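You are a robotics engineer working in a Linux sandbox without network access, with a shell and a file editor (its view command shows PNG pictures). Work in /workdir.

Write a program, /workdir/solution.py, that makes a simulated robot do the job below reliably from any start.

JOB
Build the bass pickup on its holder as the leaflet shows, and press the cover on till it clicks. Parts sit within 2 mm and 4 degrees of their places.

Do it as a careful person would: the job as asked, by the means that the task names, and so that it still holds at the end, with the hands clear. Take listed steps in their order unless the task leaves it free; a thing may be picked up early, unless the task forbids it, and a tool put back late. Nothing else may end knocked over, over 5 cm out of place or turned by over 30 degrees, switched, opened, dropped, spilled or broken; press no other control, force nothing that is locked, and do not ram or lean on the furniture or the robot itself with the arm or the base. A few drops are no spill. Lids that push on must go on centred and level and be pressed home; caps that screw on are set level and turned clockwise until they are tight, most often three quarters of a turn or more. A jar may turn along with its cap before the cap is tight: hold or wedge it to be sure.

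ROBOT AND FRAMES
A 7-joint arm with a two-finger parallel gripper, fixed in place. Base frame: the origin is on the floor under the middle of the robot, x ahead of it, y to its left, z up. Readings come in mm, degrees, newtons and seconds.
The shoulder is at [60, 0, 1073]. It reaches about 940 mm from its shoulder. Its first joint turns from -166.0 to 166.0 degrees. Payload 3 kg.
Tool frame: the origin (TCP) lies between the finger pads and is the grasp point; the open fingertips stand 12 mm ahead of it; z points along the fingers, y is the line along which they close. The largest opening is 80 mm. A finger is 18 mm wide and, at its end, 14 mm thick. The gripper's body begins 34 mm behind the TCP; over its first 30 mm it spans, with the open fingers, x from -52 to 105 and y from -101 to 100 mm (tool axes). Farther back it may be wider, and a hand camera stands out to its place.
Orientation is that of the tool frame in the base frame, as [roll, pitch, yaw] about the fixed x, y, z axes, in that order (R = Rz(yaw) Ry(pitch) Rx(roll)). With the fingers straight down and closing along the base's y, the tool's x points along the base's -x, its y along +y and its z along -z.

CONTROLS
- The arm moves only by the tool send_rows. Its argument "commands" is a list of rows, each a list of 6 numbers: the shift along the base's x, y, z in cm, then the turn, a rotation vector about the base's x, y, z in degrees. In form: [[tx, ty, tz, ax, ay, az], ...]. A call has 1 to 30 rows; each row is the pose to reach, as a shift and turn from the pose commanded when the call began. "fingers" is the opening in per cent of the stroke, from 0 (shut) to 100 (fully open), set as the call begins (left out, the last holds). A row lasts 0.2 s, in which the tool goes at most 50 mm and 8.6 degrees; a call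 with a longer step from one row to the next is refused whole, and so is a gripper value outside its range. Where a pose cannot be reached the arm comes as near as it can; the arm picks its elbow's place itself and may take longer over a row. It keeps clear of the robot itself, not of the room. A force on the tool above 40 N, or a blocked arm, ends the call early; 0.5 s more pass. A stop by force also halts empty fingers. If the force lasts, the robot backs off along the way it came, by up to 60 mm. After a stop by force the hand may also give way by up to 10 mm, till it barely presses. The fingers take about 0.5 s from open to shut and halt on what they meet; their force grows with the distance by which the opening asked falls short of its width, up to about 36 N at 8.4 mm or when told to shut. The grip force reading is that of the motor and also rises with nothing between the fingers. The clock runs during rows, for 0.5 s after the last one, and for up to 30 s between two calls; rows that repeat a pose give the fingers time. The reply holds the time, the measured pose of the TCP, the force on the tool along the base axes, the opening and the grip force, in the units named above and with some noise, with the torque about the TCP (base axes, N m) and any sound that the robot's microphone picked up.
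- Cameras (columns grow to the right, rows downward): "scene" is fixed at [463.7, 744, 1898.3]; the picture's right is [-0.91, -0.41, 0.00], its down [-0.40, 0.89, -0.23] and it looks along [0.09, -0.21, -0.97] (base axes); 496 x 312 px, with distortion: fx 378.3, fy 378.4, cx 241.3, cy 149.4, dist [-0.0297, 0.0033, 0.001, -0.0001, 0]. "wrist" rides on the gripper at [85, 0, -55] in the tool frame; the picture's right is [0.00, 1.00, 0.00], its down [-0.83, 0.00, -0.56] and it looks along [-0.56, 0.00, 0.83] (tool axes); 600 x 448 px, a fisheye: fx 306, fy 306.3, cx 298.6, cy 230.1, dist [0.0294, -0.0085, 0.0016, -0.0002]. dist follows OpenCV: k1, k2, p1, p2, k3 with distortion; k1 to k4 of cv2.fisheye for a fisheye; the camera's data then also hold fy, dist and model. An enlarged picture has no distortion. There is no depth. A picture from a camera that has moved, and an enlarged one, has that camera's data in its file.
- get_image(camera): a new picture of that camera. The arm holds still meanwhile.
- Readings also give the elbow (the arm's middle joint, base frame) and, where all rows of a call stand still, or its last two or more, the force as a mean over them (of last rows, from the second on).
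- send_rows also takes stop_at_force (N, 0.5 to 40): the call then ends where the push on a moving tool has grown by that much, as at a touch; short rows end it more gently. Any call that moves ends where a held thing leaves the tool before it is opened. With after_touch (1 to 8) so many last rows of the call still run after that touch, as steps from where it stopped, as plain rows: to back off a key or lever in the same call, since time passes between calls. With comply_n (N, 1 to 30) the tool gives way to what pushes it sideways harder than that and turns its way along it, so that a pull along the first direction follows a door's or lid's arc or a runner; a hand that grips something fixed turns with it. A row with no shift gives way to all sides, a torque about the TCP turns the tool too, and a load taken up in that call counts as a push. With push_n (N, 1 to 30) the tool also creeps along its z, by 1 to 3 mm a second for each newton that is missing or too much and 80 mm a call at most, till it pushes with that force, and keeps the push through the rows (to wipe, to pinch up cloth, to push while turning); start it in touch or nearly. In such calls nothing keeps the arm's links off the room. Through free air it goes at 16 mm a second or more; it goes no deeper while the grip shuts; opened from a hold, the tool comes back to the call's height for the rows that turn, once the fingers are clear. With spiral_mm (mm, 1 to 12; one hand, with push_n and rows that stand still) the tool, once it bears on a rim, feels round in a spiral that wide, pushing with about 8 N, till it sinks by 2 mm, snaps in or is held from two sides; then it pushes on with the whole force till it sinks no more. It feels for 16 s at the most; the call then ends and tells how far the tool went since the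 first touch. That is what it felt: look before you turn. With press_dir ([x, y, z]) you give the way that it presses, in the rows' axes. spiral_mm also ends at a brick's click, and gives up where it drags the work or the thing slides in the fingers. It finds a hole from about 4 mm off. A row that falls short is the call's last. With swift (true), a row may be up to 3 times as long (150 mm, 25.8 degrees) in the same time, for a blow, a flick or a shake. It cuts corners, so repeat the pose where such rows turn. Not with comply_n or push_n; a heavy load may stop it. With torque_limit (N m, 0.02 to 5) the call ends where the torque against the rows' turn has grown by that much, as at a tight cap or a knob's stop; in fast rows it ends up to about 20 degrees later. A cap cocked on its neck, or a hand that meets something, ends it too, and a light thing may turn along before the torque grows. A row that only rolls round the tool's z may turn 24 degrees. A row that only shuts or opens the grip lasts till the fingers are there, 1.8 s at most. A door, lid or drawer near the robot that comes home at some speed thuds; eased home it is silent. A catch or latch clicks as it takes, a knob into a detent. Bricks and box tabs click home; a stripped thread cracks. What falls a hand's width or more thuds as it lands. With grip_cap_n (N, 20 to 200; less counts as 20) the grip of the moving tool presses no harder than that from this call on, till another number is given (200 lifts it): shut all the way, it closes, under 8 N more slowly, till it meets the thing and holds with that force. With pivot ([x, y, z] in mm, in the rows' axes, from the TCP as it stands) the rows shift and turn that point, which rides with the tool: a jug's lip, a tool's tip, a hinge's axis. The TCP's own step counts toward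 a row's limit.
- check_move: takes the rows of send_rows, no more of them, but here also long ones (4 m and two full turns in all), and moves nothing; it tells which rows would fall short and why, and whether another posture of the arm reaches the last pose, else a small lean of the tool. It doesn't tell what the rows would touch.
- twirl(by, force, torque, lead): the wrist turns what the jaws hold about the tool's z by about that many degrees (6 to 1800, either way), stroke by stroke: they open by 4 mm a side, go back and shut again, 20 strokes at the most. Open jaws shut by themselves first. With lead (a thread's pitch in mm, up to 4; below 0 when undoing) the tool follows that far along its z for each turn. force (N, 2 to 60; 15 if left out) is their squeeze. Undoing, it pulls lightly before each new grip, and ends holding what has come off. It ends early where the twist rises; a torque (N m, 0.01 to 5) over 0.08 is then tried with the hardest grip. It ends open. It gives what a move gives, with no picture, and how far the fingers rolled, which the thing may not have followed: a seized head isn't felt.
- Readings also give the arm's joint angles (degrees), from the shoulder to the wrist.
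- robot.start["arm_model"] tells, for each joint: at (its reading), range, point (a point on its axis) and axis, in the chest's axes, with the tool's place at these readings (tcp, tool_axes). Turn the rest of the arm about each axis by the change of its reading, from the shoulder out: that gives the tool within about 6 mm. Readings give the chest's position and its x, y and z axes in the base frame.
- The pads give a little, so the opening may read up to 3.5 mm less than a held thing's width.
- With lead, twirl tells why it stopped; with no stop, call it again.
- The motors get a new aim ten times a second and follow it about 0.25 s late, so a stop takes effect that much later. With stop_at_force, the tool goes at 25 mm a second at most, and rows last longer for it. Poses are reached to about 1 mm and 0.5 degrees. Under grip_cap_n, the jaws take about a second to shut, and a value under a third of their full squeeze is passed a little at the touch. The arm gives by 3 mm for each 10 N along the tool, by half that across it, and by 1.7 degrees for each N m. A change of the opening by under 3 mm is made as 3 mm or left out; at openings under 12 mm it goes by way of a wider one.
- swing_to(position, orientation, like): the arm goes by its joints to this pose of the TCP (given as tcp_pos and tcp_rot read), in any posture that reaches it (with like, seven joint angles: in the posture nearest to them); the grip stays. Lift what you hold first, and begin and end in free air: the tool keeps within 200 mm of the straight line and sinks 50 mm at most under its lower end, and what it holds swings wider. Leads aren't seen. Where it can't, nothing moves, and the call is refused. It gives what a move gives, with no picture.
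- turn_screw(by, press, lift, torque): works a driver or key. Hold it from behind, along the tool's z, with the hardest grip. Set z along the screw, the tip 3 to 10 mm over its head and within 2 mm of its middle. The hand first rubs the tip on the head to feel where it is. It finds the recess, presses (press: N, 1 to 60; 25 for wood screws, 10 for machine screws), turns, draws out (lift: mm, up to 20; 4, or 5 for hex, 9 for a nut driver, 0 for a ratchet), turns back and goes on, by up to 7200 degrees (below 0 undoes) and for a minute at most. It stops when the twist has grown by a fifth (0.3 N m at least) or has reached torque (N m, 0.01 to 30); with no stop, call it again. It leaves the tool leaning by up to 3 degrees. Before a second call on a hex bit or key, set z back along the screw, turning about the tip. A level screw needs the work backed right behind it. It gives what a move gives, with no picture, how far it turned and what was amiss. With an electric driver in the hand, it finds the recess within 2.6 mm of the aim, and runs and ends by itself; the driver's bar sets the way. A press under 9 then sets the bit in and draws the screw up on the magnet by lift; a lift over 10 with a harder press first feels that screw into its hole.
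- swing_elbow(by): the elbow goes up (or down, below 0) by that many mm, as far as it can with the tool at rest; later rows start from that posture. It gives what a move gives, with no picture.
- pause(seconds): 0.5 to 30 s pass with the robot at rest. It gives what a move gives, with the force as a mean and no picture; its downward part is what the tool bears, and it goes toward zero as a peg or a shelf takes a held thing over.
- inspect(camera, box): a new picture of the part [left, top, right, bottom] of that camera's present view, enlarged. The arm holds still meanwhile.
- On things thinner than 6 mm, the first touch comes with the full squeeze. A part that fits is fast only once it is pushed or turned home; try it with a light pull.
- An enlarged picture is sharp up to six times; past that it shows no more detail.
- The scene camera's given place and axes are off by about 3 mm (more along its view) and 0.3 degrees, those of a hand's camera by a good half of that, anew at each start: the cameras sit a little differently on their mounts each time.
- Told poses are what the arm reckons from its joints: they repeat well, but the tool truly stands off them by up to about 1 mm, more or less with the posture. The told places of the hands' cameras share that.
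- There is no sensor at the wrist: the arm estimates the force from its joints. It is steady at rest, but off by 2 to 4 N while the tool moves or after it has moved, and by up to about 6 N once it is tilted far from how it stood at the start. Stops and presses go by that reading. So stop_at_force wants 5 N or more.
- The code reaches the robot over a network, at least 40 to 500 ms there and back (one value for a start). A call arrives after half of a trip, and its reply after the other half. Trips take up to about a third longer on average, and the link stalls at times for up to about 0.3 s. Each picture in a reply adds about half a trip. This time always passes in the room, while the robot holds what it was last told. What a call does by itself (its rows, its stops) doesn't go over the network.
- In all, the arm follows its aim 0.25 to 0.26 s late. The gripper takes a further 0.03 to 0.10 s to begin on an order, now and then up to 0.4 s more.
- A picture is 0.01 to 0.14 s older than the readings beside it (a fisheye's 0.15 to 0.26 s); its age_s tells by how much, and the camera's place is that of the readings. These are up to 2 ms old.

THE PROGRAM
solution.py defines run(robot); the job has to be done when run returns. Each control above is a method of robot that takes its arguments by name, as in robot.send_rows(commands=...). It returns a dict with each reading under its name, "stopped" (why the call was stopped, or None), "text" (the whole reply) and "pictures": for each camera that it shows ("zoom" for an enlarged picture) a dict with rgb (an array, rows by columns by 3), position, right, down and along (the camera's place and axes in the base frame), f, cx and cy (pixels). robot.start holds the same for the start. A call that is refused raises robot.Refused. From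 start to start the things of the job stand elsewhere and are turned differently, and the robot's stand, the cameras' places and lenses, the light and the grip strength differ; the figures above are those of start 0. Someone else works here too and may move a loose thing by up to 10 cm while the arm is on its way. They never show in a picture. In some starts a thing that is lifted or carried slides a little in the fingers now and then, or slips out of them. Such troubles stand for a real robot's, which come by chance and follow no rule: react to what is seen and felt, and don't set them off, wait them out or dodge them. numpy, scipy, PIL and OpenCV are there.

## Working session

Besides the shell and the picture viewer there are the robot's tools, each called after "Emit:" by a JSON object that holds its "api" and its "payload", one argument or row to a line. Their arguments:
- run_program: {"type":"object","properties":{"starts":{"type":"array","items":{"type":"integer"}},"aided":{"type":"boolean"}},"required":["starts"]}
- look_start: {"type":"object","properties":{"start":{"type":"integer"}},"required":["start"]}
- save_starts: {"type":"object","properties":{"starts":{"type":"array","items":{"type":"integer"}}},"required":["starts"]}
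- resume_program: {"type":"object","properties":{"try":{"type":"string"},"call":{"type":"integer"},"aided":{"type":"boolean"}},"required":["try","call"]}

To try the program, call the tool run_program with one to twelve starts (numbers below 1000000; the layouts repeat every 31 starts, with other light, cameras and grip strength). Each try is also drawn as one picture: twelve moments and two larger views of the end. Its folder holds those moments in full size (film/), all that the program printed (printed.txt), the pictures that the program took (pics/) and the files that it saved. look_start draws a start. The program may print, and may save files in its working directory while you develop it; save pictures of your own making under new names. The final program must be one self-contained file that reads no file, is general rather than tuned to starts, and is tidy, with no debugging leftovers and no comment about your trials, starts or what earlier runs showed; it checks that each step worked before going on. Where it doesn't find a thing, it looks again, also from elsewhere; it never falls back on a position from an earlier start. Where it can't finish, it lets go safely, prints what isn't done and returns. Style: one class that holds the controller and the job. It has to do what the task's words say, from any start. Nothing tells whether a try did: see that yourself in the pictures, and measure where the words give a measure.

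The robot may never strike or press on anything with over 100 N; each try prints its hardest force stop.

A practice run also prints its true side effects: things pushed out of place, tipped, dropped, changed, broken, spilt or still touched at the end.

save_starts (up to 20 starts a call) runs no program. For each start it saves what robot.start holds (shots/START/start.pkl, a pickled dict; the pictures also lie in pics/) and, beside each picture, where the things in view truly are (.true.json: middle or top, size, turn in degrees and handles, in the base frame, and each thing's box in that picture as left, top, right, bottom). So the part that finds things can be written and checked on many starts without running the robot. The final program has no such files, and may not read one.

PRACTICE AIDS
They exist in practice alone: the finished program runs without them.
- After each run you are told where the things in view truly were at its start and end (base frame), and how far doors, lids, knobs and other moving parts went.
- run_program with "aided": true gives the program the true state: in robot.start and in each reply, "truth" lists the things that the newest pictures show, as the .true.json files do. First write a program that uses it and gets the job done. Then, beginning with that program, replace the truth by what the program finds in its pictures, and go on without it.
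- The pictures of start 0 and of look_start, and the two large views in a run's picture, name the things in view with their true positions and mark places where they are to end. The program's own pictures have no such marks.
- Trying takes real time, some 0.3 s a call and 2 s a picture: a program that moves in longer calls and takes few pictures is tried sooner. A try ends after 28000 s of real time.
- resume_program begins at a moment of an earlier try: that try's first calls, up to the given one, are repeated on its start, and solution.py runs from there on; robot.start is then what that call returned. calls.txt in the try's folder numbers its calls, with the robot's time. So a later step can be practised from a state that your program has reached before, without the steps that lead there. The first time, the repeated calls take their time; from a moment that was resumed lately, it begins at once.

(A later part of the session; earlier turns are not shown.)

```bash
cd /workdir && cat src/d_arm.py src/e_parts.py
```

```text
# ---------------------------------------------------------------- room and arm

ARM_SPARE = 8
STRAIGHTEST_ELBOW = 40
LIMIT_MARGIN = np.array([6, 6, 6, 6, 8, 6, 14])
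SWIVELS = np.array([0, -20, 20, -40, 40, -55, 55, -68, 68, -78, 78, -87, 87])
DOWN = pose(turn=(180, 0, 0))


def thing(form, T, **more):
    return Record(shape=form, T=T, **more)


def points_of(body):
    return apply(body.T, body.shape.edges[:, :3])


def distance(points, body):
    """Signed distance of each point from the body's blocks."""
    beyond = abs(apply(inv(body.T), points)[..., None, :] - body.shape.middles) - body.shape.halves
    return (norm(np.maximum(beyond, 0), axis=-1) + np.minimum(beyond.max(-1), 0)).min(-1)


def gap(body, others, enough=12.0):
    """The least distance of the body from the others, told up to enough."""
    least = enough
    for other in others:
        if norm(body.T[:3, 3] - other.T[:3, 3]) > norm(body.shape.size) + norm(other.shape.size) + enough:
            continue
        for a, b in ((body, other), (other, body)):
            points = points_of(a)
            near = (abs(apply(inv(b.T), points)) < b.shape.size + enough).all(1)
            if near.any():
                least = min(least, distance(points[near], b).min())
    return least


def lowest(body):
    return points_of(body)[:, 2].min()


def arm_model(start):
    """Joint axes, and balls (link, centre, radius) that enclose the arm, at the model's own posture."""
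    told, chest = start["arm_model"], np.array(start["chest position"])
    points, axes = chest + told["point"], unit(np.array(told["axis"]))
    tool = pose(chest + told["tcp"])
    tool[:3, :3] = Rotation.from_matrix(np.transpose(told["tool_axes"])).as_matrix()
    shoulder, elbow, wrist, flange = points[[1, 3, 4, 6]]
    out = unit(flange - wrist - axes[6] * ((flange - wrist) @ axes[6]))
    balls = [(2, shoulder + axes[2] * d, 58) for d in (130, 175, 220)]
    balls += [(2, elbow + axes[3] * d, 55) for d in (-58, -20, 20, 58)]
    balls += [(2, (elbow + shoulder + axes[2] * 240) / 2 - axes[3] * 30, 55),
              (3, (elbow + wrist - axes[4] * 310) / 2 + axes[3] * 30, 55)]
    balls += [(4, wrist - axes[4] * back + axes[5] * aside, radius) for back, aside, radius in (
        (300, 0, 57), (260, 0, 56), (220, 10, 53), (185, 45, 43), (150, 70, 35), (115, 78, 35),
        (80, 82, 37), (45, 82, 42), (0, 80, 50), (0, 35, 52), (0, -5, 52))]
    balls += [(5, wrist + out * ahead + axes[6] * down, 47)
              for ahead, down in ((44, 0), (88, -35), (88, 5), (88, 45))]
    balls += [(6, apply(tool, np.array([0, y, -128])), 46) for y in (-40, 0, 40)]
    links, centres, radii = map(np.array, zip(*balls))
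    return Record(at=np.array(told["at"]), limits=np.array(told["range"]), points=points, axes=axes,
                  tool=tool, links=links, centres=np.c_[centres, np.ones(len(balls))], radii=radii + ARM_SPARE)


def link_frames(arm, postures):
    """For each posture, how each of the seven links has moved from the model's posture."""
    T, frames = np.eye(4), []
    for angles, point, axis in zip((np.atleast_2d(postures) - arm.at).T, arm.points, arm.axes):
        joint = np.tile(np.eye(4), (len(angles), 1, 1))
        joint[:, :3, :3] = Rotation.from_rotvec(np.outer(angles, axis), degrees=True).as_matrix()
        joint[:, :3, 3] = point - joint[:, :3, :3] @ point
        T = T @ joint
        frames.append(T)
    return np.stack(frames, 1)


def tool_poses(arm, postures):
    return link_frames(arm, postures)[:, 6] @ arm.tool


def arm_gap(arm, postures, bodies, enough=50):
    """For each posture, the arm's least distance from the bench and the bodies, told up to enough."""
    centres = np.einsum("nkij,kj->nki", link_frames(arm, postures)[:, arm.links, :3], arm.centres)
    distances = centres[..., 2] - BENCH
    for body in bodies:
        near = norm(centres - body.T[:3, 3], axis=2) < norm(body.shape.size) + arm.radii + enough
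        distances[near] = np.minimum(distances[near], distance(centres[near], body))
    return np.minimum((distances - arm.radii).min(1), enough)


def follow(arm, postures, goals, keep_swivel=False):
    """The postures in which the arm comes from the given ones to the tool poses, and which hold."""
    postures, goals = np.array(postures, float), np.asarray(goals)
    for _ in range(20):
        frames = link_frames(arm, postures)
        tools = frames[:, 6] @ arm.tool
        turns = Rotation.from_matrix(goals[:, :3, :3] @ tools[:, :3, :3].transpose(0, 2, 1)).as_rotvec()
        errors = np.c_[(goals - tools)[:, :3, 3] / 300, turns]
        if abs(errors).max() < 1e-4:
            break
        axes = np.einsum("nkij,kj->nki", frames[..., :3, :3], arm.axes)
        points = np.einsum("nkij,kj->nki", frames[..., :3, :3], arm.points) + frames[..., :3, 3]
        effects = np.concatenate([np.cross(axes, tools[:, None, :3, 3] - points) / 300, axes], 2)
        effects[:, 2] *= not keep_swivel
        damping = np.eye(6) * (1e-4 + 0.05 * (errors ** 2).sum(1))[:, None, None]
        pulls = np.linalg.solve(effects.transpose(0, 2, 1) @ effects + damping, errors[..., None])
        steps = (effects @ pulls)[..., 0]
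        postures += np.degrees(steps / np.maximum(1, 2 * abs(steps).max(1, keepdims=True)))
        postures[:, 3] = np.maximum(postures[:, 3], 30)
    if keep_swivel:
        centre = arm.limits[6].mean()
        postures[:, 6] = (postures[:, 6] - centre + 180) % 360 - 180 + centre
    free = (postures > arm.limits[:, 0] + LIMIT_MARGIN) & (postures < arm.limits[:, 1] - LIMIT_MARGIN)
    return postures, free.all(1) & (norm(errors, axis=1) < 1e-3) & (postures[:, 3] > STRAIGHTEST_ELBOW)


def postures_for(arm, goals, swivel):
    """Elbow-up postures for the tool poses with the third joint at swivel, and which of them hold."""
    postures = np.add([0, 30, 0, 85, 0, 70, 0], np.outer(swivel, [-0.45, 0, 1, 0, -0.3, 0, 0]))
    postures[:, 0] += heading((goals[:, :3, 3] - arm.points[0]).T)
    postures[:, 6] = heading((goals[:, :3, :1] * tool_poses(arm, postures)[:, :3, :2]).sum(1).T)
    return follow(arm, postures, goals, keep_swivel=True)


# ---------------------------------------------------------------- parts: finding, gripping, seating

def grip(width, offsets, tip, top, frame=np.eye(4), firm=True):
    """A way to hold a part: the pads close along frame's y, and overlap it from tip to top.

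    A grip that is not firm serves only to bring the part to a better place.
    """
    return Record(width=width, offsets=offsets, tip=tip, top=top, frame=frame, firm=firm)


def spins(step, flip=False):
    turns = [pose(turn=UP * angle) for angle in range(0, 360, step)]
    return turns + [pose(UP * flip, AHEAD * 180) @ T for T in turns if flip]


QUARTER = pose(turn=UP * 90)
MAGNET_ON_EDGE = pose((0, 3, 6.25), AHEAD * 90)
POLE_LYING = pose((-9.5, 0, 4.76), LEFT * 90)

# base: what the part is set on; seats: its places there; entry: how far over its seat it first
# touches; drop: how far over its seat it is let go; alike: turns that leave it the same; pitch: the
# tool's best pitch; lean: how aslant it may be set down;
# searches: stance, grain, turn step and count of matches; sure: the score that a close look needs.
KINDS = {
    PLATE.name: Record(
        base=HOLDER, seats=[(0, 0, 22)], entry=8, drop=0, proud=0, alike=spins(180), pitch=10, lean=3,
        grips=[grip(16.9, (-21.8, 21.8), 2.6, 6.1)]
        + [grip(3, (0,), 7, 15, pose(AHEAD * 39) @ turn, firm=False) for turn in spins(45)],
        searches=[(pose(UP * 10), 1.5, 4, 3)], sure=0.33, catches=()),
    MAGNET.name: Record(
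        base=PLATE, seats=[(0, 0, 2)], entry=4.5, drop=0, proud=0, alike=spins(180, 6), pitch=20, lean=55,
        grips=[grip(12.5, (0, -4, 4), 0.8, 6), grip(12.5, (-14, 14, -23, 23, -29, 29), 0.8, 6, firm=False),
               grip(64, (0, -4, 4), 0.8, 6, QUARTER, firm=False),
               grip(64, (0, -4, 4), 2, 12.5, inv(MAGNET_ON_EDGE) @ QUARTER, firm=False),
               grip(6, (0, -12, 12, -24, 24), 3, 12.5, inv(MAGNET_ON_EDGE), firm=False)],
        searches=[(pose(UP * 8), 1.2, 5, 20), (raised(MAGNET_ON_EDGE, 2), 1.2, 5, 20)], sure=0.45, catches=(0, -20, 20)),
    COIL.name: Record(
        base=PLATE, seats=[(0, 0, 8)], entry=8.5, drop=0, proud=0, alike=spins(180, 13.8), pitch=20, lean=3,
        grips=[grip(25, (0, -12, 12, -24, 24), 0.8, 13.8)],
        searches=[(pose(), 1.2, 4, 4), (pose(UP * 30), 1.2, 4, 2)], sure=0.36, catches=POLE_PLACES),
    POLE.name: Record(
        base=COIL, seats=[(x, 0, 0) for x in POLE_PLACES], entry=14, drop=4, proud=0, alike=spins(15, 19.05),
        pitch=28, lean=12,
        grips=[grip(9.5, (0, -3, 3, 5, -5), 10.8, 18.4), grip(9.5, (0, -6, 6), 0.8, 6, inv(POLE_LYING), firm=False)],
        searches=[(pose(), 0.7, 180, 60), (POLE_LYING, 1, 12, 150)], sure=0.48, catches=()),
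    COVER.name: Record(
        base=COIL, seats=[(0, 0, -6)], entry=20.5, drop=0, proud=4, alike=spins(180), pitch=10, lean=3,
        grips=[grip(30.8, (0, -12, 12, -24, 24), 9, 22.8)],
        searches=[(pose(), 1.2, 4, 4), (pose(UP * 35), 1.2, 4, 2)], sure=0.3, catches=POLE_PLACES),
}
PAD = np.array([(x, 0, z) for x in np.linspace(-8.8, 8.8, 12) for z in np.linspace(-6, 12, 12)])
PITCHES = (-32, -27, -20, -10, 0, 10, 20, 28, 36, 43, 48, 55)


def grasp_pose(way, offset, pitch):
    """The tool's pose in the part's frame."""
    lean = DOWN @ pose(turn=LEFT * pitch)
    pad = apply(lean, PAD)
    lift = way.tip - pad[:, 2].min()
    return way.frame @ pose((offset - pad[pad[:, 2] + lift < way.top, 0].mean(), 0, lift)) @ lean


def tip_pose(pitch):
    """The tool's pose that rests the fingertips on the origin."""
    return DOWN @ pose(turn=LEFT * pitch) @ pose((8.8 * (pitch > 0), 0, -12))


def hook_pose(pitch, roll):
    """The tool's pose that puts the outer corner of one open finger lowest, on the origin."""
    return DOWN @ pose(turn=AHEAD * roll) @ pose(turn=LEFT * pitch) @ pose((8.8, -51 * np.sign(roll), -12))


def hand(T, opening, stroke=0):
    return [thing(fingers_shape(round(opening * 2) / 2, stroke), T), thing(PALM, T), thing(CAMERA, T)]


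def room_for(bodies, others):
    """The least distance of the bodies from the others and from the bench."""
    return min(min(gap(body, others), lowest(body) - BENCH) for body in bodies)


def grounded(form, T, place=(0, 0, 0)):
    """T shifted so that the shape rests on the bench with its middle over the place."""
    return pose(UP * (BENCH - lowest(thing(form, T))) + (place - middle(form, T)) * (1, 1, 0)) @ T


def set_down_pose(form, pick):
    """How the grasp best sets the part on the bench: upright if it can, else as it lay. With a cost."""
    options = [(100, grounded(form, squared(pick.T)))]
    for pitch in range(-40, 65, 2):
        T = DOWN @ pose(turn=LEFT * pitch) @ inv(pick.grasp)
        if lean_of(T) < KINDS[form.name].lean:
            T = grounded(form, T)
            fall = max(0, 0.5 - room_for(hand(T @ pick.grasp, pick.way.width), []))
            if (flaw := lean_of(T) + 6 * fall) < KINDS[form.name].lean:
                options.append((flaw + 0.4 * max(0, pitch - 44), raised(T, fall)))
    return min(options, key=lambda option: option[0])


def lean_of(T):
    return min(tilt(T), 180 - tilt(T))


def spun(T, along):
    """A round part's pose, turned about its axis: lying, with its y level; standing, with its x along."""
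    return T @ pose(turn=UP * heading((UP if lean_of(T) > 45 else along) @ T[:3, :3]))


def slid(T, eye, rise):
    """T moved along the line of sight from the eye, so that it comes higher by rise."""
    ray = eye - T[:3, 3]
    return pose(ray * rise / ray[2]) @ T


def settled(part, others):
    """The lowest pose along the line of sight at which the part is clear of the others."""
    for height in (0, 3, 6, 9, 14, 17, 22, 24, 30, 38, 44):
        T = slid(part.T, part.eye, BENCH + height - lowest(part))
        if gap(thing(part.shape, T), others) > -1.6:
            return T
    return part.T


def candidates_for(form, view, known, decoys):
    """Matches of the shape in a bird view, the best first.

    A small part also has to differ in tone from what is round it, above all where it overlaps known things.
    """
    grey, dark = tones(view)
    bright = cv2.findContours(np.uint8(dark < 0.5), cv2.RETR_EXTERNAL, cv2.CHAIN_APPROX_SIMPLE)[0]
    bench = cv2.convexHull(max(bright, key=cv2.contourArea))
    tone = grey * dark if form is MAGNET else grey * (1 - dark)
    greys = [points_of(other) for other in known if other.shape.name in KINDS]
    greys += [apply(other.T, tab[:, :3]) for other in known if other.shape is HOLDER for tab in CLAMP_TABS]
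    for points in greys if form is POLE else ():
        cv2.fillConvexPoly(tone, pixel_hull(view, points), 0)
    found = []
    for stance, grain, step, tries in KINDS[form.name].searches:
        for T, score in propose(form, stance, view, grain, range(0, 180, step), tries):
            part, centre = thing(form, T, eye=view.T[:3, 3]), middle(form, T)
            part.score = score ** 2 * 0.65 ** sum(norm((place - centre)[:2]) < 13 for place in decoys)
            if form is MAGNET or form is POLE:
                part.score *= contrast(form, T, view, tone) + 0.2 + 0.2 * (gap(part, known) > 2)
            elif gap(part, [other for other in known if other.shape.name in KINDS]) < -2:
                part.score *= 0.6
            if cv2.pointPolygonTest(bench, project(view, centre), False) < 0:
                part.score *= 0.3
            if part.score > 0.025 and unhidden(view, centre[None])[0]:
                found.append(part)
    return sorted(found, key=lambda part: -part.score)


def find_parts(view, wanted, known, decoys):
    """The best matches in a bird view for the wanted shapes, each resting on the known things or the bench."""
    found = []
    for form in (PLATE, COVER, COIL, MAGNET, POLE):
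        count = sum(one is form for one in wanted)
        for part in candidates_for(form, view, known + found, decoys) if count else ():
            twins = [other for other in known + found if other.shape is form]
            apart = [norm((middle(form, part.T) - middle(other.shape, other.T))[:2]) for other in found + twins]
            if count and min(apart, default=99) > 9 and gap(part, twins) > -1:
                part.T = fit(form, part.T, [view], (2, 1.2), (3, 3, 0.5, 0.3, 0.3, 3))[0]
                found.append(part)
                count -= 1
    found.sort(key=lambda part: -part.shape.size[2] * (part.shape is not PLATE))
    for k, part in enumerate(found):
        part.T = settled(part, known + found[:k])
    return found


def bare_bench(view, parts):
    """A map of where a bird view shows nothing but the bench and the given parts."""
    clutter = np.uint8(np.maximum(*tones(view)) > 0.8)
    for part in parts:
        hull = pixel_hull(view, points_of(part))
        cv2.fillConvexPoly(clutter, hull, 0)
        cv2.polylines(clutter, [hull], True, 0, 24)
    clutter = cv2.morphologyEx(clutter, cv2.MORPH_OPEN, np.ones((7, 7)))
    return np.float32(1 - cv2.dilate(clutter, np.ones((25, 25))))


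def best_fit(form, starts, views, spread, covers=(), frame=np.eye(4), weigh=lambda T: 1):
    """Fits the shape from each start, then tries round the best fits, which may lie on the wrong edges."""
    def attempt(T, expected, reaches):
        T, score = fit(form, T, views, reaches, spread, covers, expected, frame)
        score *= weigh(T)
        step = np.kron(np.eye(2), frame[:3, :3].T) @ step_between(expected, T) / spread
        return Record(T=T, score=score, merit=score - 0.004 * step @ step, expected=expected)

    results = sorted((attempt(T, T, (3, 2, 1.2, 0.8, 0.5)) for T in starts), key=lambda result: -result.merit)
    ahead = unit((results[0].T - views[-1].T)[:3, 3] * (1, 1, 0))
    shifts = [pose(ahead * a + UP * b) for a, b in product(np.arange(-3, 4) * 1.3, np.arange(-2, 3) * 1.6)]
    return max((attempt(shift @ best.T, best.expected, (1.2, 0.8, 0.5))
                for best in results[:1 + len(starts) // 30] for shift in shifts), key=lambda result: result.merit)


def fit_leaflet(T, view):
    return fit(LEAFLET, T, [view], (8, 6, 4, 3), (8, 8, 0.5, 0.1, 0.1, 2))


def likelier(plain, odd):
    """The plain fit, unless the odd one is clearly better."""
    return odd if odd.score > plain.score + 0.05 else plain


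def squared(T):
    """T turned the least way so that one of its axes is upright."""
    axis = abs(T[2, :3]).argmax()
    turn = Rotation.align_vectors([UP], [T[:3, axis] * np.sign(T[2, axis])])[0]
    return nudged(T, np.r_[0, 0, 0, turn.as_rotvec(degrees=True)])


def guesses(part, view):
    """The part's supposed pose, and the poses near it in which its shape matches the view."""
    form, centre = part.shape, middle(part.shape, part.T)
    bird, poses = bird_view([view], pose((*centre[:2], BENCH)), 110, 110, 0.5), [part.T]
    for stance, grain, step, _ in KINDS[form.name].searches:
        stance = raised(stance, lowest(part) - BENCH - lowest(thing(form, stance)))
        found = [T for T, _ in propose(form, stance, bird, grain, range(0, 180, step), 30)]
        poses += [T for T in found if norm((middle(form, T) - centre)[:2]) < 12 + form.size[0] / 2][:2]
    return poses


def colour_test(form, views):
    """A function that marks down the poses at which a steel part would be the colour of wood."""
    greys, spine = [tones(view)[0] for view in views], np.linspace((-0.8, 0, 0.5), (0.8, 0, 0.5), 9) * form.size
    return lambda T: min(1, 0.4 + max(sample(grey, project(view, apply(T, spine[None]))).mean()
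                                      for grey, view in zip(greys, views)))


def fit_resting(part, views, covers=(), rough=False):
    """Fits a part that lies level or leans; rough also tries other stances, places and heights.

    The score is that of the view that agrees best.
    """
    form, starts, shifts = part.shape, [squared(part.T)], []
    weigh = colour_test(form, views) if rough and (form is MAGNET or form is POLE) else lambda T: 1
    if rough:
        levels = [thing(form, squared(T)) for T in guesses(part, views[-1])]
        eyes = [part.eye] + [views[-1].T[:3, 3]] * len(levels)
        heights = np.r_[BENCH:max(BENCH + 26, lowest(part) + 8):4]
        starts += [slid(one.T, eye, height - lowest(one)) for one, eye in zip(levels, eyes) for height in heights]
        shifts = [pose((x, y, 0)) @ starts[0] for x, y in product(np.linspace(-7.5, 7.5, 7), repeat=2)]
    plain = best_fit(form, starts + shifts, views, (3, 3, 2.5, 0.3, 0.3, 5), covers, weigh=weigh)
    turns = [(0, 0, 0), (18, 0, 0), (-18, 0, 0), (0, 10, 0), (0, -10, 0)] @ levelled(part.T)[:3, :3].T
    starts = [part.T] + [nudged(T, np.r_[0, 0, 0, turn]) for T in starts[1:] + [plain.T] for turn in turns]
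    leaning = best_fit(form, starts, views, (3, 3, 3, 6, 6, 5), covers, weigh=weigh)
    if rough:
        starts = [nudged(leaning.T, np.r_[UP * rise, turn / 2]) for rise in (0, -4, 4) for turn in turns]
        leaning = best_fit(form, starts, views, (3, 3, 3, 6, 6, 5), covers, weigh=weigh)
    result = likelier(plain, leaning)
    scores = [fit(form, result.T, [view], (1.2, 0.8, 0.5), np.full(6, 0.6), covers)[1] for view in views]
    return Record(T=result.T, score=max(scores) * weigh(result.T))


def fit_held(part, tool, view):
    """Fits a part between the pads, where it was last known to be or where it may have slid."""
    T, frame, play = tool @ part.in_hand, pose(turn=UP * (heading(tool[:3, 1]) - 90)), part.shape.size[0] / 16
    slipped = [nudged(T, np.r_[frame[:3, 0] * along - UP * down, tool[:3, 1] * turn])
               for along, down, turn in product((0, -play, play), (0, 4), (0, -7, 7))]
    return likelier(best_fit(part.shape, [T], [view], (0.7, 0.5, 0.7, 0.4, 0.6, 0.4), frame=frame),
                    best_fit(part.shape, slipped, [view], (0.5 + play, 0.5, 3, 0.6, 4, 0.6), frame=frame))
```

```bash
cd /workdir && sed -n 1,360p src/f_job.py
```

```text
# ---------------------------------------------------------------- the job

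ORDER = [PLATE, MAGNET, COIL, POLE, POLE, POLE, POLE, COVER]
HOVER = 55
SEEN = 0.33
PATIENCE = 14
VIEWPOINTS = [(0, 0), (-110, 0), (110, 0), (0, 90), (0, -90)]
PULLS = [pose(turn=UP * angle)[:3, 0] * length for angle in range(0, 360, 24) for length in (30, 60, 90)]


class PickupBuilder:
    """Drives the arm and builds the pickup.

    InterruptedError stands for a mishap that another try can mend, RuntimeError for one that ends the job.
    """

    def __init__(self, robot):
        self.robot, self.arm = robot, arm_model(robot.start)
        self.held = self.bare = self.mishap = None
        self.clicked = self.shaken = False
        self.note(robot.start)
        self.aim = self.tool
        self.lens = robot.start["pictures"]["wrist"]
        self.camera = inv(self.tool) @ camera_pose(self.lens)
        self.fixtures, self.built, self.loose, self.decoys = [], [], [], []
        self.viewpoints = cycle(VIEWPOINTS)

    # -------------------------------------------------------- moving

    def note(self, reply, aim=None, touching=False):
        """Takes in the readings after a call, and checks that the arm arrived and still holds its part."""
        self.tool = pose(reply["tcp_pos"], Rotation.from_euler("xyz", reply["tcp_rot"], True).as_rotvec(True))
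        self.joints, self.opening, self.reply = np.array(reply["joint angles"]), reply["grip_width"], reply
        if aim is not None:
            self.aim = self.tool if reply["stopped"] else aim
        if self.held and self.opening < max(0.5, self.held.pick.way.width - 4.5):
            self.held, self.shaken = None, True
            raise InterruptedError("the part slipped out of the fingers")
        if aim is not None and reply["stopped"] and not touching:
            self.shaken = True
            raise InterruptedError(f"the arm was stopped: {reply['stopped']}")

    def send(self, steps, opening=None, **options):
        """Runs rows, given in mm and degrees from the present aim."""
        steps = np.array(steps, float)
        if opening is not None:
            options["fingers"] = float(np.clip(opening / 0.8, 0, 100))
        try:
            reply = self.robot.send_rows(commands=(steps / (10, 10, 10, 1, 1, 1)).tolist(), **options)
        except self.robot.Refused as refusal:
            raise InterruptedError(f"a move was refused: {refusal}") from refusal
        self.note(reply, nudged(self.aim, steps[-1]), "stop_at_force" in options)

    def move(self, goal, pace=16, rest=0, **options):
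        step = step_between(self.aim, goal)
        count = int(np.clip(np.ceil(max(norm(step[:3]) / pace, norm(step[3:]) / 6)), 1, 30 - rest))
        self.send(np.outer(np.minimum(np.arange(1, count + rest + 1) / count, 1), step), **options)

    def feel(self, goal, force=7, pace=2):
        """Moves slowly till the tool meets something. Returns how far over the goal it ended."""
        self.move(goal, pace, stop_at_force=force)
        return self.tool[2, 3] - goal[2, 3]

    def line_up(self, goal):
        """Brings the held part's ends over those of the goal pose.

        Small steps are lost to the joints' friction, so each correction starts with a lift.
        """
        ends = np.outer(SIDES, AHEAD * self.held.shape.size[0])
        self.move(goal @ inv(self.held.in_hand), rest=3)
        for _ in range(6):
            miss = apply(goal, ends) - apply(self.tool @ self.held.in_hand, ends)
            if norm(miss[:, :2], axis=1).max() < 0.3:
                break
            step = 0.6 * step_between(self.tool, goal @ inv(self.held.in_hand))
            self.send([step + (0, 0, 3, 0, 0, 0)] + [step] * 4)

    def set_fingers(self, opening):
        if abs(opening - self.opening) > 1:
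            self.send(np.zeros((2, 6)), opening)

    def swing(self, posture, T=None):
        """Goes by the joints to the posture. The elbow swivels less than asked, so it asks for more."""
        T = tool_poses(self.arm, posture)[0] if T is None else T
        turn = Rotation.from_matrix(T[:3, :3]).as_euler("xyz", degrees=True)
        like = follow(self.arm, [posture * (1, 1, 1.055, 1, 1, 1, 1)], [T], keep_swivel=True)[0][0]
        like = like if abs(like - posture).max() < 12 else posture
        try:
            reply = self.robot.swing_to(position=T[:3, 3].tolist(), orientation=turn.tolist(), like=like.tolist())
        except self.robot.Refused:
            if abs(posture - self.joints).max() < 20:
                self.move(T, rest=1)
            else:
                self.swing((self.joints + posture) / 2)
                self.swing(posture, T)
        else:
            self.note(reply, T)

    def things(self, but=None):
        return [other for other in self.fixtures + self.built + self.loose if other is not but]

    def arm_room(self, postures):
        return arm_gap(self.arm, postures, self.things())

    def bodies_at(self, T):
        carried = [thing(self.held.shape, T @ self.held.in_hand)] if self.held else []
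        return hand(T, self.opening) + carried

    def route(self, goal):
        """Postures by which the arm swings to the goal posture without touching anything."""
        ends, others = np.array([self.joints, goal]), self.things()
        shifts = [(0, 25), (0, 60), (0, 120), (60, 120), (0, 220), (120, 220), (200, 350)]
        between = np.repeat(np.linspace(*ends, 5), len(shifts), 0)
        lifted = [pose(unit((self.arm.points[0] - T[:3, 3]) * (1, 1, 0)) * back + UP * rise) @ T
                  for T, (back, rise) in zip(tool_poses(self.arm, between), cycle(shifts))]
        vias, reached = follow(self.arm, between, lifted, keep_swivel=True)
        nodes = np.vstack([ends, vias[reached]])
        arm_rooms = self.arm_room(ends) - 2
        hand_rooms = np.array([room_for(self.bodies_at(T), others) - 1 for T in tool_poses(self.arm, ends)])

        def is_clear(a, b):
            """Room may be as scarce as at the route's ends only near them."""
            postures = np.linspace(nodes[a], nodes[b], int(abs(nodes[a] - nodes[b]) @ (4, 4, 2, 3, 2, 2, 1) / 10) + 3)
            away = np.maximum(abs(postures[:, None] - ends).sum(2) - 15, 0)
            arm_needs, hand_needs = (arm_rooms + 0.2 * away).min(1), (hand_rooms + 0.1 * away).min(1)
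            return (self.arm_room(postures) > np.minimum(arm_needs, 14)).all() and all(
                room_for(self.bodies_at(T), others) > min(need, 8)
                for T, need in zip(tool_poses(self.arm, postures), hand_needs))

        queue, done = [(0, [0])], set()
        while queue:
            cost, path = heappop(queue)
            if path[-1] in done or len(path) > 1 and not is_clear(*path[-2:]):
                continue
            if path[-1] == 1:
                return nodes[path[1:]]
            done.add(path[-1])
            for k, node in enumerate(nodes):
                left = norm(node - nodes[path[-1]]) + norm(node - goal) - norm(nodes[path[-1]] - goal)
                heappush(queue, (cost + left + 15, path + [k]))
        raise InterruptedError("there is no clear way for the arm")

    def travel(self, posture, T):
        for via in self.route(posture)[:-1]:
            self.swing(via)
        self.swing(posture, T)

    def travel_beside(self, posture, T):
        """Swings to one side of the tool pose, from where the hand does not hide what lies below."""
        goals = [T @ pose(LEFT * 28 * side) for side in (*SIDES, 0)]
        postures, reached = follow(self.arm, [posture] * 3, goals, keep_swivel=True)
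        rooms = np.minimum(self.arm_room(postures), 30)
        rooms += [30 * (room_for(self.bodies_at(goal), self.things()) > 5) for goal in goals]
        best = np.where(reached, rooms - (0, 0, 12), -np.inf).argmax() if reached.any() else 2
        self.travel(postures[best], goals[best])

    def reach(self, goals, rise, least):
        """For each tool pose, the best posture for coming down on it from rise above, and its cost."""
        goals, swivels = np.repeat(goals, len(SWIVELS), 0), np.tile(SWIVELS, len(goals))
        above, usable = postures_for(self.arm, raised(goals, rise), swivels)
        room = self.arm_room(above)
        usable &= room > least
        if rise and usable.any():
            below, reached = follow(self.arm, above[usable], goals[usable])
            room[usable] = np.minimum(room[usable], self.arm_room(below)) - 1e3 * ~reached
        costs = 25 / np.clip(room + 6, 1, 50) + 0.004 * abs(swivels) + 0.002 * abs(above - self.joints).sum(1)
        costs = np.where(usable & (room > least), costs, np.inf).reshape(-1, len(SWIVELS))
        return above.reshape(len(costs), -1, 7)[np.arange(len(costs)), costs.argmin(1)], costs.min(1)

    def reachable(self, options, rise, least=3):
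        """The options whose tool pose the arm can take, each with its posture, the cheapest first."""
        goals = np.array([option.tool for option in options])
        postures, costs = self.reach(goals, rise, least) if options else ([], [])
        for option, posture, cost in zip(options, postures, costs):
            option.posture, option.cost = posture, option.cost + cost
        return sorted((option for option in options if option.cost < np.inf), key=lambda option: option.cost)

    # -------------------------------------------------------- seeing

    def zoom(self, box):
        self.note(self.robot.pause(seconds=0.5))
        picture = self.robot.inspect(camera="wrist", box=[int(v) for v in box])["pictures"]["zoom"]
        return make_view(picture["rgb"], self.tool @ self.camera, picture["f"], (picture["cx"], picture["cy"]),
                         hand(self.tool, self.opening)[:2] + self.fixtures[2:])

    def look(self, points, margin=6):
        """An enlarged wrist picture that holds the points."""
        local = apply(inv(self.tool @ self.camera), points)
        angles = np.arctan2(norm(local[:, :2], axis=1), local[:, 2])[:, None]
        radii = self.lens["f"] * angles * (1 + self.lens["dist"][0] * angles ** 2)
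        pixels = (self.lens["cx"], self.lens["cy"]) + radii * unit(local[:, :2])
        size = np.array(self.lens["rgb"].shape[1::-1])
        low, high = np.clip([pixels.min(0), pixels.max(0)], 0, size)
        half = np.clip((high - low).max() / 2 + margin, 50, 170)
        centre = np.clip((low + high) / 2, half, size - half)
        return self.zoom([*(centre - half), *(centre + half)])

    def look_at(self, *things, margin=12):
        return self.look(np.vstack([points_of(one) for one in things]), margin)

    def calibrate(self):
        """Finds how the wrist camera truly sits, from where it sees the open finger pads."""
        pads, views = pads_shape(self.opening), []
        for side in SIDES:
            views.append(self.look(apply(self.tool, np.array([[0, side * (self.opening / 2 + 4), 3]]))))
            views[-1].covers = []
        ray = unit(self.camera[:3, 3])
        starts = [self.tool @ pose(np.cross(ray, LEFT) * a + LEFT * b + ray * c)
                  for a, b, c in product((-2, 0, 2), (-2.5, 0, 2.5), (-2, 2))]
        T, score = max((fit(pads, T, views, (3, 2, 1.5, 1, 0.6), (3, 3, 3, 0.2, 0.2, 0.2), expected=self.tool)
                        for T in starts), key=lambda result: result[1])
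        if score > 0.45:
            self.camera = inv(T) @ self.tool @ self.camera
        return score > 0.45

    def outlooks(self, eye, headings):
        """Tool poses that put the camera at eye or nearer to the robot, with the fingers out of its view down."""
        inward = unit((self.arm.points[0] - eye) * (1, 1, 0))
        for retreat, rise in ((0, 0), (50, 0), (100, 30), (150, 80), (220, 150)):
            tools = [pose(eye + inward * retreat + UP * rise, UP * angle) @ DOWN @ pose(turn=LEFT * 20)
                     @ pose(-self.camera[:3, 3]) for angle in headings]
            yield from self.reachable([Record(tool=T, cost=0) for T in tools
                                       if room_for(self.bodies_at(T), self.things()) > 10], 0)

    def overlook(self, eye, headings):
        if (outlook := next(self.outlooks(eye, headings), None)) is None:
            raise InterruptedError("the camera cannot be brought over the bench")
        self.travel(outlook.posture, outlook.tool)

    def share_seen(self, T, part):
        """How much of the part's outline the camera would see with the open hand at T."""
        view = Record(rgb=self.lens["rgb"], T=T @ self.camera, f=self.lens["f"], covers=hand(T, 80)[:2],
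                      centre=np.array([self.lens["cx"], self.lens["cy"]]))
        places, _, facing = outline(part.shape, part.T, view, self.things(but=part))
        return len(places) / facing

    def stereo_pairs(self, part, pick):
        """Pairs of (posture, tool pose) side by side over the part, first over the grasp if there is one."""
        outlooks = chain([Record(tool=raised(pick.tool, HOVER), posture=pick.posture)] if pick else [],
                         self.outlooks(middle(part.shape, part.T) + UP * 170, range(0, 360, 20)))
        for outlook in outlooks:
            tools = [outlook.tool @ pose(LEFT * 26 * side) for side in SIDES]
            postures, reached = follow(self.arm, [outlook.posture] * 2, tools, keep_swivel=True)
            rooms = [room_for(hand(T, 80), self.things()) for T in tools]
            if reached.all() and min(*self.arm_room(postures), *rooms) > 7:
                yield list(zip(postures, tools))

    def behold(self, part, pick=None):
        """Takes two views of the part, from the first pair of places that shows it well, else from the best."""
        pair = max(islice(self.stereo_pairs(part, pick), 20), default=None,
                   key=lambda pair: min(0.6, *(self.share_seen(T, part) for _, T in pair)))
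        if pair is None:
            raise InterruptedError(f"the camera cannot be brought over the {part.shape.name}")
        self.set_fingers(80)
        views = []
        for posture, T in pair:
            self.travel(posture, T)
            views.append(self.look_at(part, margin=35))
        return views

    def find_fixtures(self):
        picture = self.robot.start["pictures"]["scene"]
        scene = make_view(picture["rgb"], camera_pose(picture), picture["f"], (picture["cx"], picture["cy"]))
        eye, along = scene.T[:3, 3], scene.T[:3, 2]
        centre = eye + along * (BENCH - eye[2]) / along[2]
        self.move(raised(self.aim, max(0, BENCH + 410 - self.aim[2, 3])), pace=40, opening=80)
        calibrated = False
        for shift in ((0, 0), (-150, 0), (0, 150), (0, -150), (150, 0)):
            self.overlook(centre + (*shift, 490), range(0, 360, 15))
            calibrated = calibrated or self.calibrate()
            view = self.zoom((110, 0, 490, 330))
            bird = bird_view([view], pose((*view.T[:2, 3], BENCH)), 450, 450, 1.4)
            found = [propose(form, pose(), bird, 2.5, range(0, 360, 3), 1)[0] for form in (HOLDER, BOARD)]
            holder, board = (thing(form, fit(form, T, [view], (6, 4, 3, 2), (8, 8, 0.5, 0.1, 0.1, 3))[0])
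                             for form, (T, _) in zip((HOLDER, BOARD), found))
            shifts = np.array([pose((x, y, 0)) @ LEAN for x in range(-168, 169, 8) for y in range(100, 240, 5)])
            poses = np.concatenate([holder.T @ pose(turn=UP * (side + turn)) @ shifts
                                    for side in (0, 180) for turn in range(-10, 11, 2)])
            scores = match(LEAFLET, poses, view, 3) + match(LEAFLET, poses, scene, 2)
            if calibrated and found[0][1] > 0.38 and found[1][1] > 0.3 and scores.max() > 0.45:
                self.fixtures = [holder, board, thing(LEAFLET, fit_leaflet(poses[scores.argmax()], view)[0])]
                return
        raise RuntimeError("the holder, the parts board and the leaflet were not all found")

    def work_area(self):
        """A frame on the bench amid the parts, with its x along the bench, away from the parts board."""
        holder, board = self.fixtures[0].T, self.fixtures[1].T
        turn = heading(holder[:3, 0]) + 180 * (apply(inv(holder), board[:3, 3])[0] > 0)
        return pose((*holder[:2, 3], BENCH), UP * turn) @ pose(AHEAD * 30)

    def survey(self):
        """Finds the loose parts and the bare bench anew, from the next viewpoint."""
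        area = self.work_area()
        headings = [heading(area[:3, 0]) + side * 90 + k for side in SIDES for k in (-15, 0, 15)]
        self.set_fingers(80)
        self.overlook(apply(area, np.r_[next(self.viewpoints), 450]), headings)
        views = [self.look(apply(area, np.array([(x + s * half, t * 150, 0) for s in SIDES for t in SIDES])), 0)
                 for x, half in ((0, 330), (-190, 120), (0, 120), (190, 120))]
        bird = bird_view(views, area, 330, 180, 0.5)
        for fixture in self.fixtures[bool(self.built):2]:
            fixture.T = fit(fixture.shape, fixture.T, [bird], (4, 2, 1.2), (4, 4, 0.3, 0.1, 0.1, 2))[0]
        self.follow_leaflet(views[0])
        self.loose = find_parts(bird, ORDER[len(self.built):], self.fixtures + self.built, self.decoys)
        self.bare = Record(view=bird, mask=bare_bench(bird, self.loose))

    def follow_leaflet(self, view):
        """Keeps track of the leaflet, which stands loose."""
        leaflet, view = self.fixtures[2], Record(**{**vars(view), "covers": view.covers[:2]})
        poses = np.array([nudged(leaflet.T, (x, y, 0, 0, 0, turn))
                          for x, y, turn in product(range(-60, 61, 6), range(-60, 61, 6), range(-16, 17, 2))])
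        starts = leaflet.T, poses[match(LEAFLET, poses, view, 3).argmax()]
        T, score = max((fit_leaflet(T, view) for T in starts), key=lambda result: result[1])
        leaflet.T = T if score > 0.3 else leaflet.T

    def is_bare(self, body):
        """Whether the last survey saw plain bench under the body."""
        points = points_of(body) * (1, 1, 0) + UP * BENCH
        pixels = project(self.bare.view, points[None])
        return inside(self.bare.view, pixels, 30).all() and sample(self.bare.mask, pixels).min() > 0.5

    def locate(self, part, views, rough=False):
        """Fits a resting part to the views, and checks that it is there."""
        result = fit_resting(part, views, self.things(but=part), rough)
        sunk = lowest(thing(part.shape, result.T)) < BENCH - 4
        if sunk or result.score < (KINDS[part.shape.name].sure if rough else SEEN):
            self.decoys.append(middle(part.shape, part.T))
            self.loose = [other for other in self.loose if other is not part]
            raise InterruptedError(f"the {part.shape.name} is not where it was")
        part.T, part.eye = result.T, views[-1].T[:3, 3]

    def sight(self, base, seat, earlier=()):
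        """Looks at the held part and its seat, and fits both the part and its base. Returns the view."""
        part = self.held
        view = self.look_at(self.bodies_at(self.tool)[-1], thing(part.shape, base.T @ seat), margin=25)
        held = fit_held(part, self.tool, view)
        if held.score > SEEN:
            part.in_hand = inv(self.tool) @ held.T
        view.covers.append(self.bodies_at(self.tool)[-1])
        above = [other for other in self.built if other.T[2, 3] > base.T[2, 3] - 1 and other is not base]
        below = best_fit(base.shape, [base.T], [*earlier, view], (1.5, 1.5, 1, 0.3, 0.3, 1), above)
        if below.score > SEEN:
            base.T = below.T
        return view

    # -------------------------------------------------------- planning

    def base_of(self, part):
        return next(other for other in self.fixtures + self.built if other.shape is KINDS[part.shape.name].base)

    def seats(self, part):
        """The free places for the part, both ways round."""
        places = [self.base_of(part).T @ pose(seat) for seat in KINDS[part.shape.name].seats]
        taken = [other.T for other in self.built if other.shape is part.shape]
        return [T @ turn for T in places for turn in spins(180)
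                if all(norm((T - other)[:2, 3]) > 9 for other in taken)]

    def picks(self, part, others, firm):
        """The grasps that the hand and the arm can take, the best first."""
        kind, options = KINDS[part.shape.name], []
        lying = spun(part.T, self.fixtures[0].T[:3, 0]) if part.shape is POLE else part.T
```

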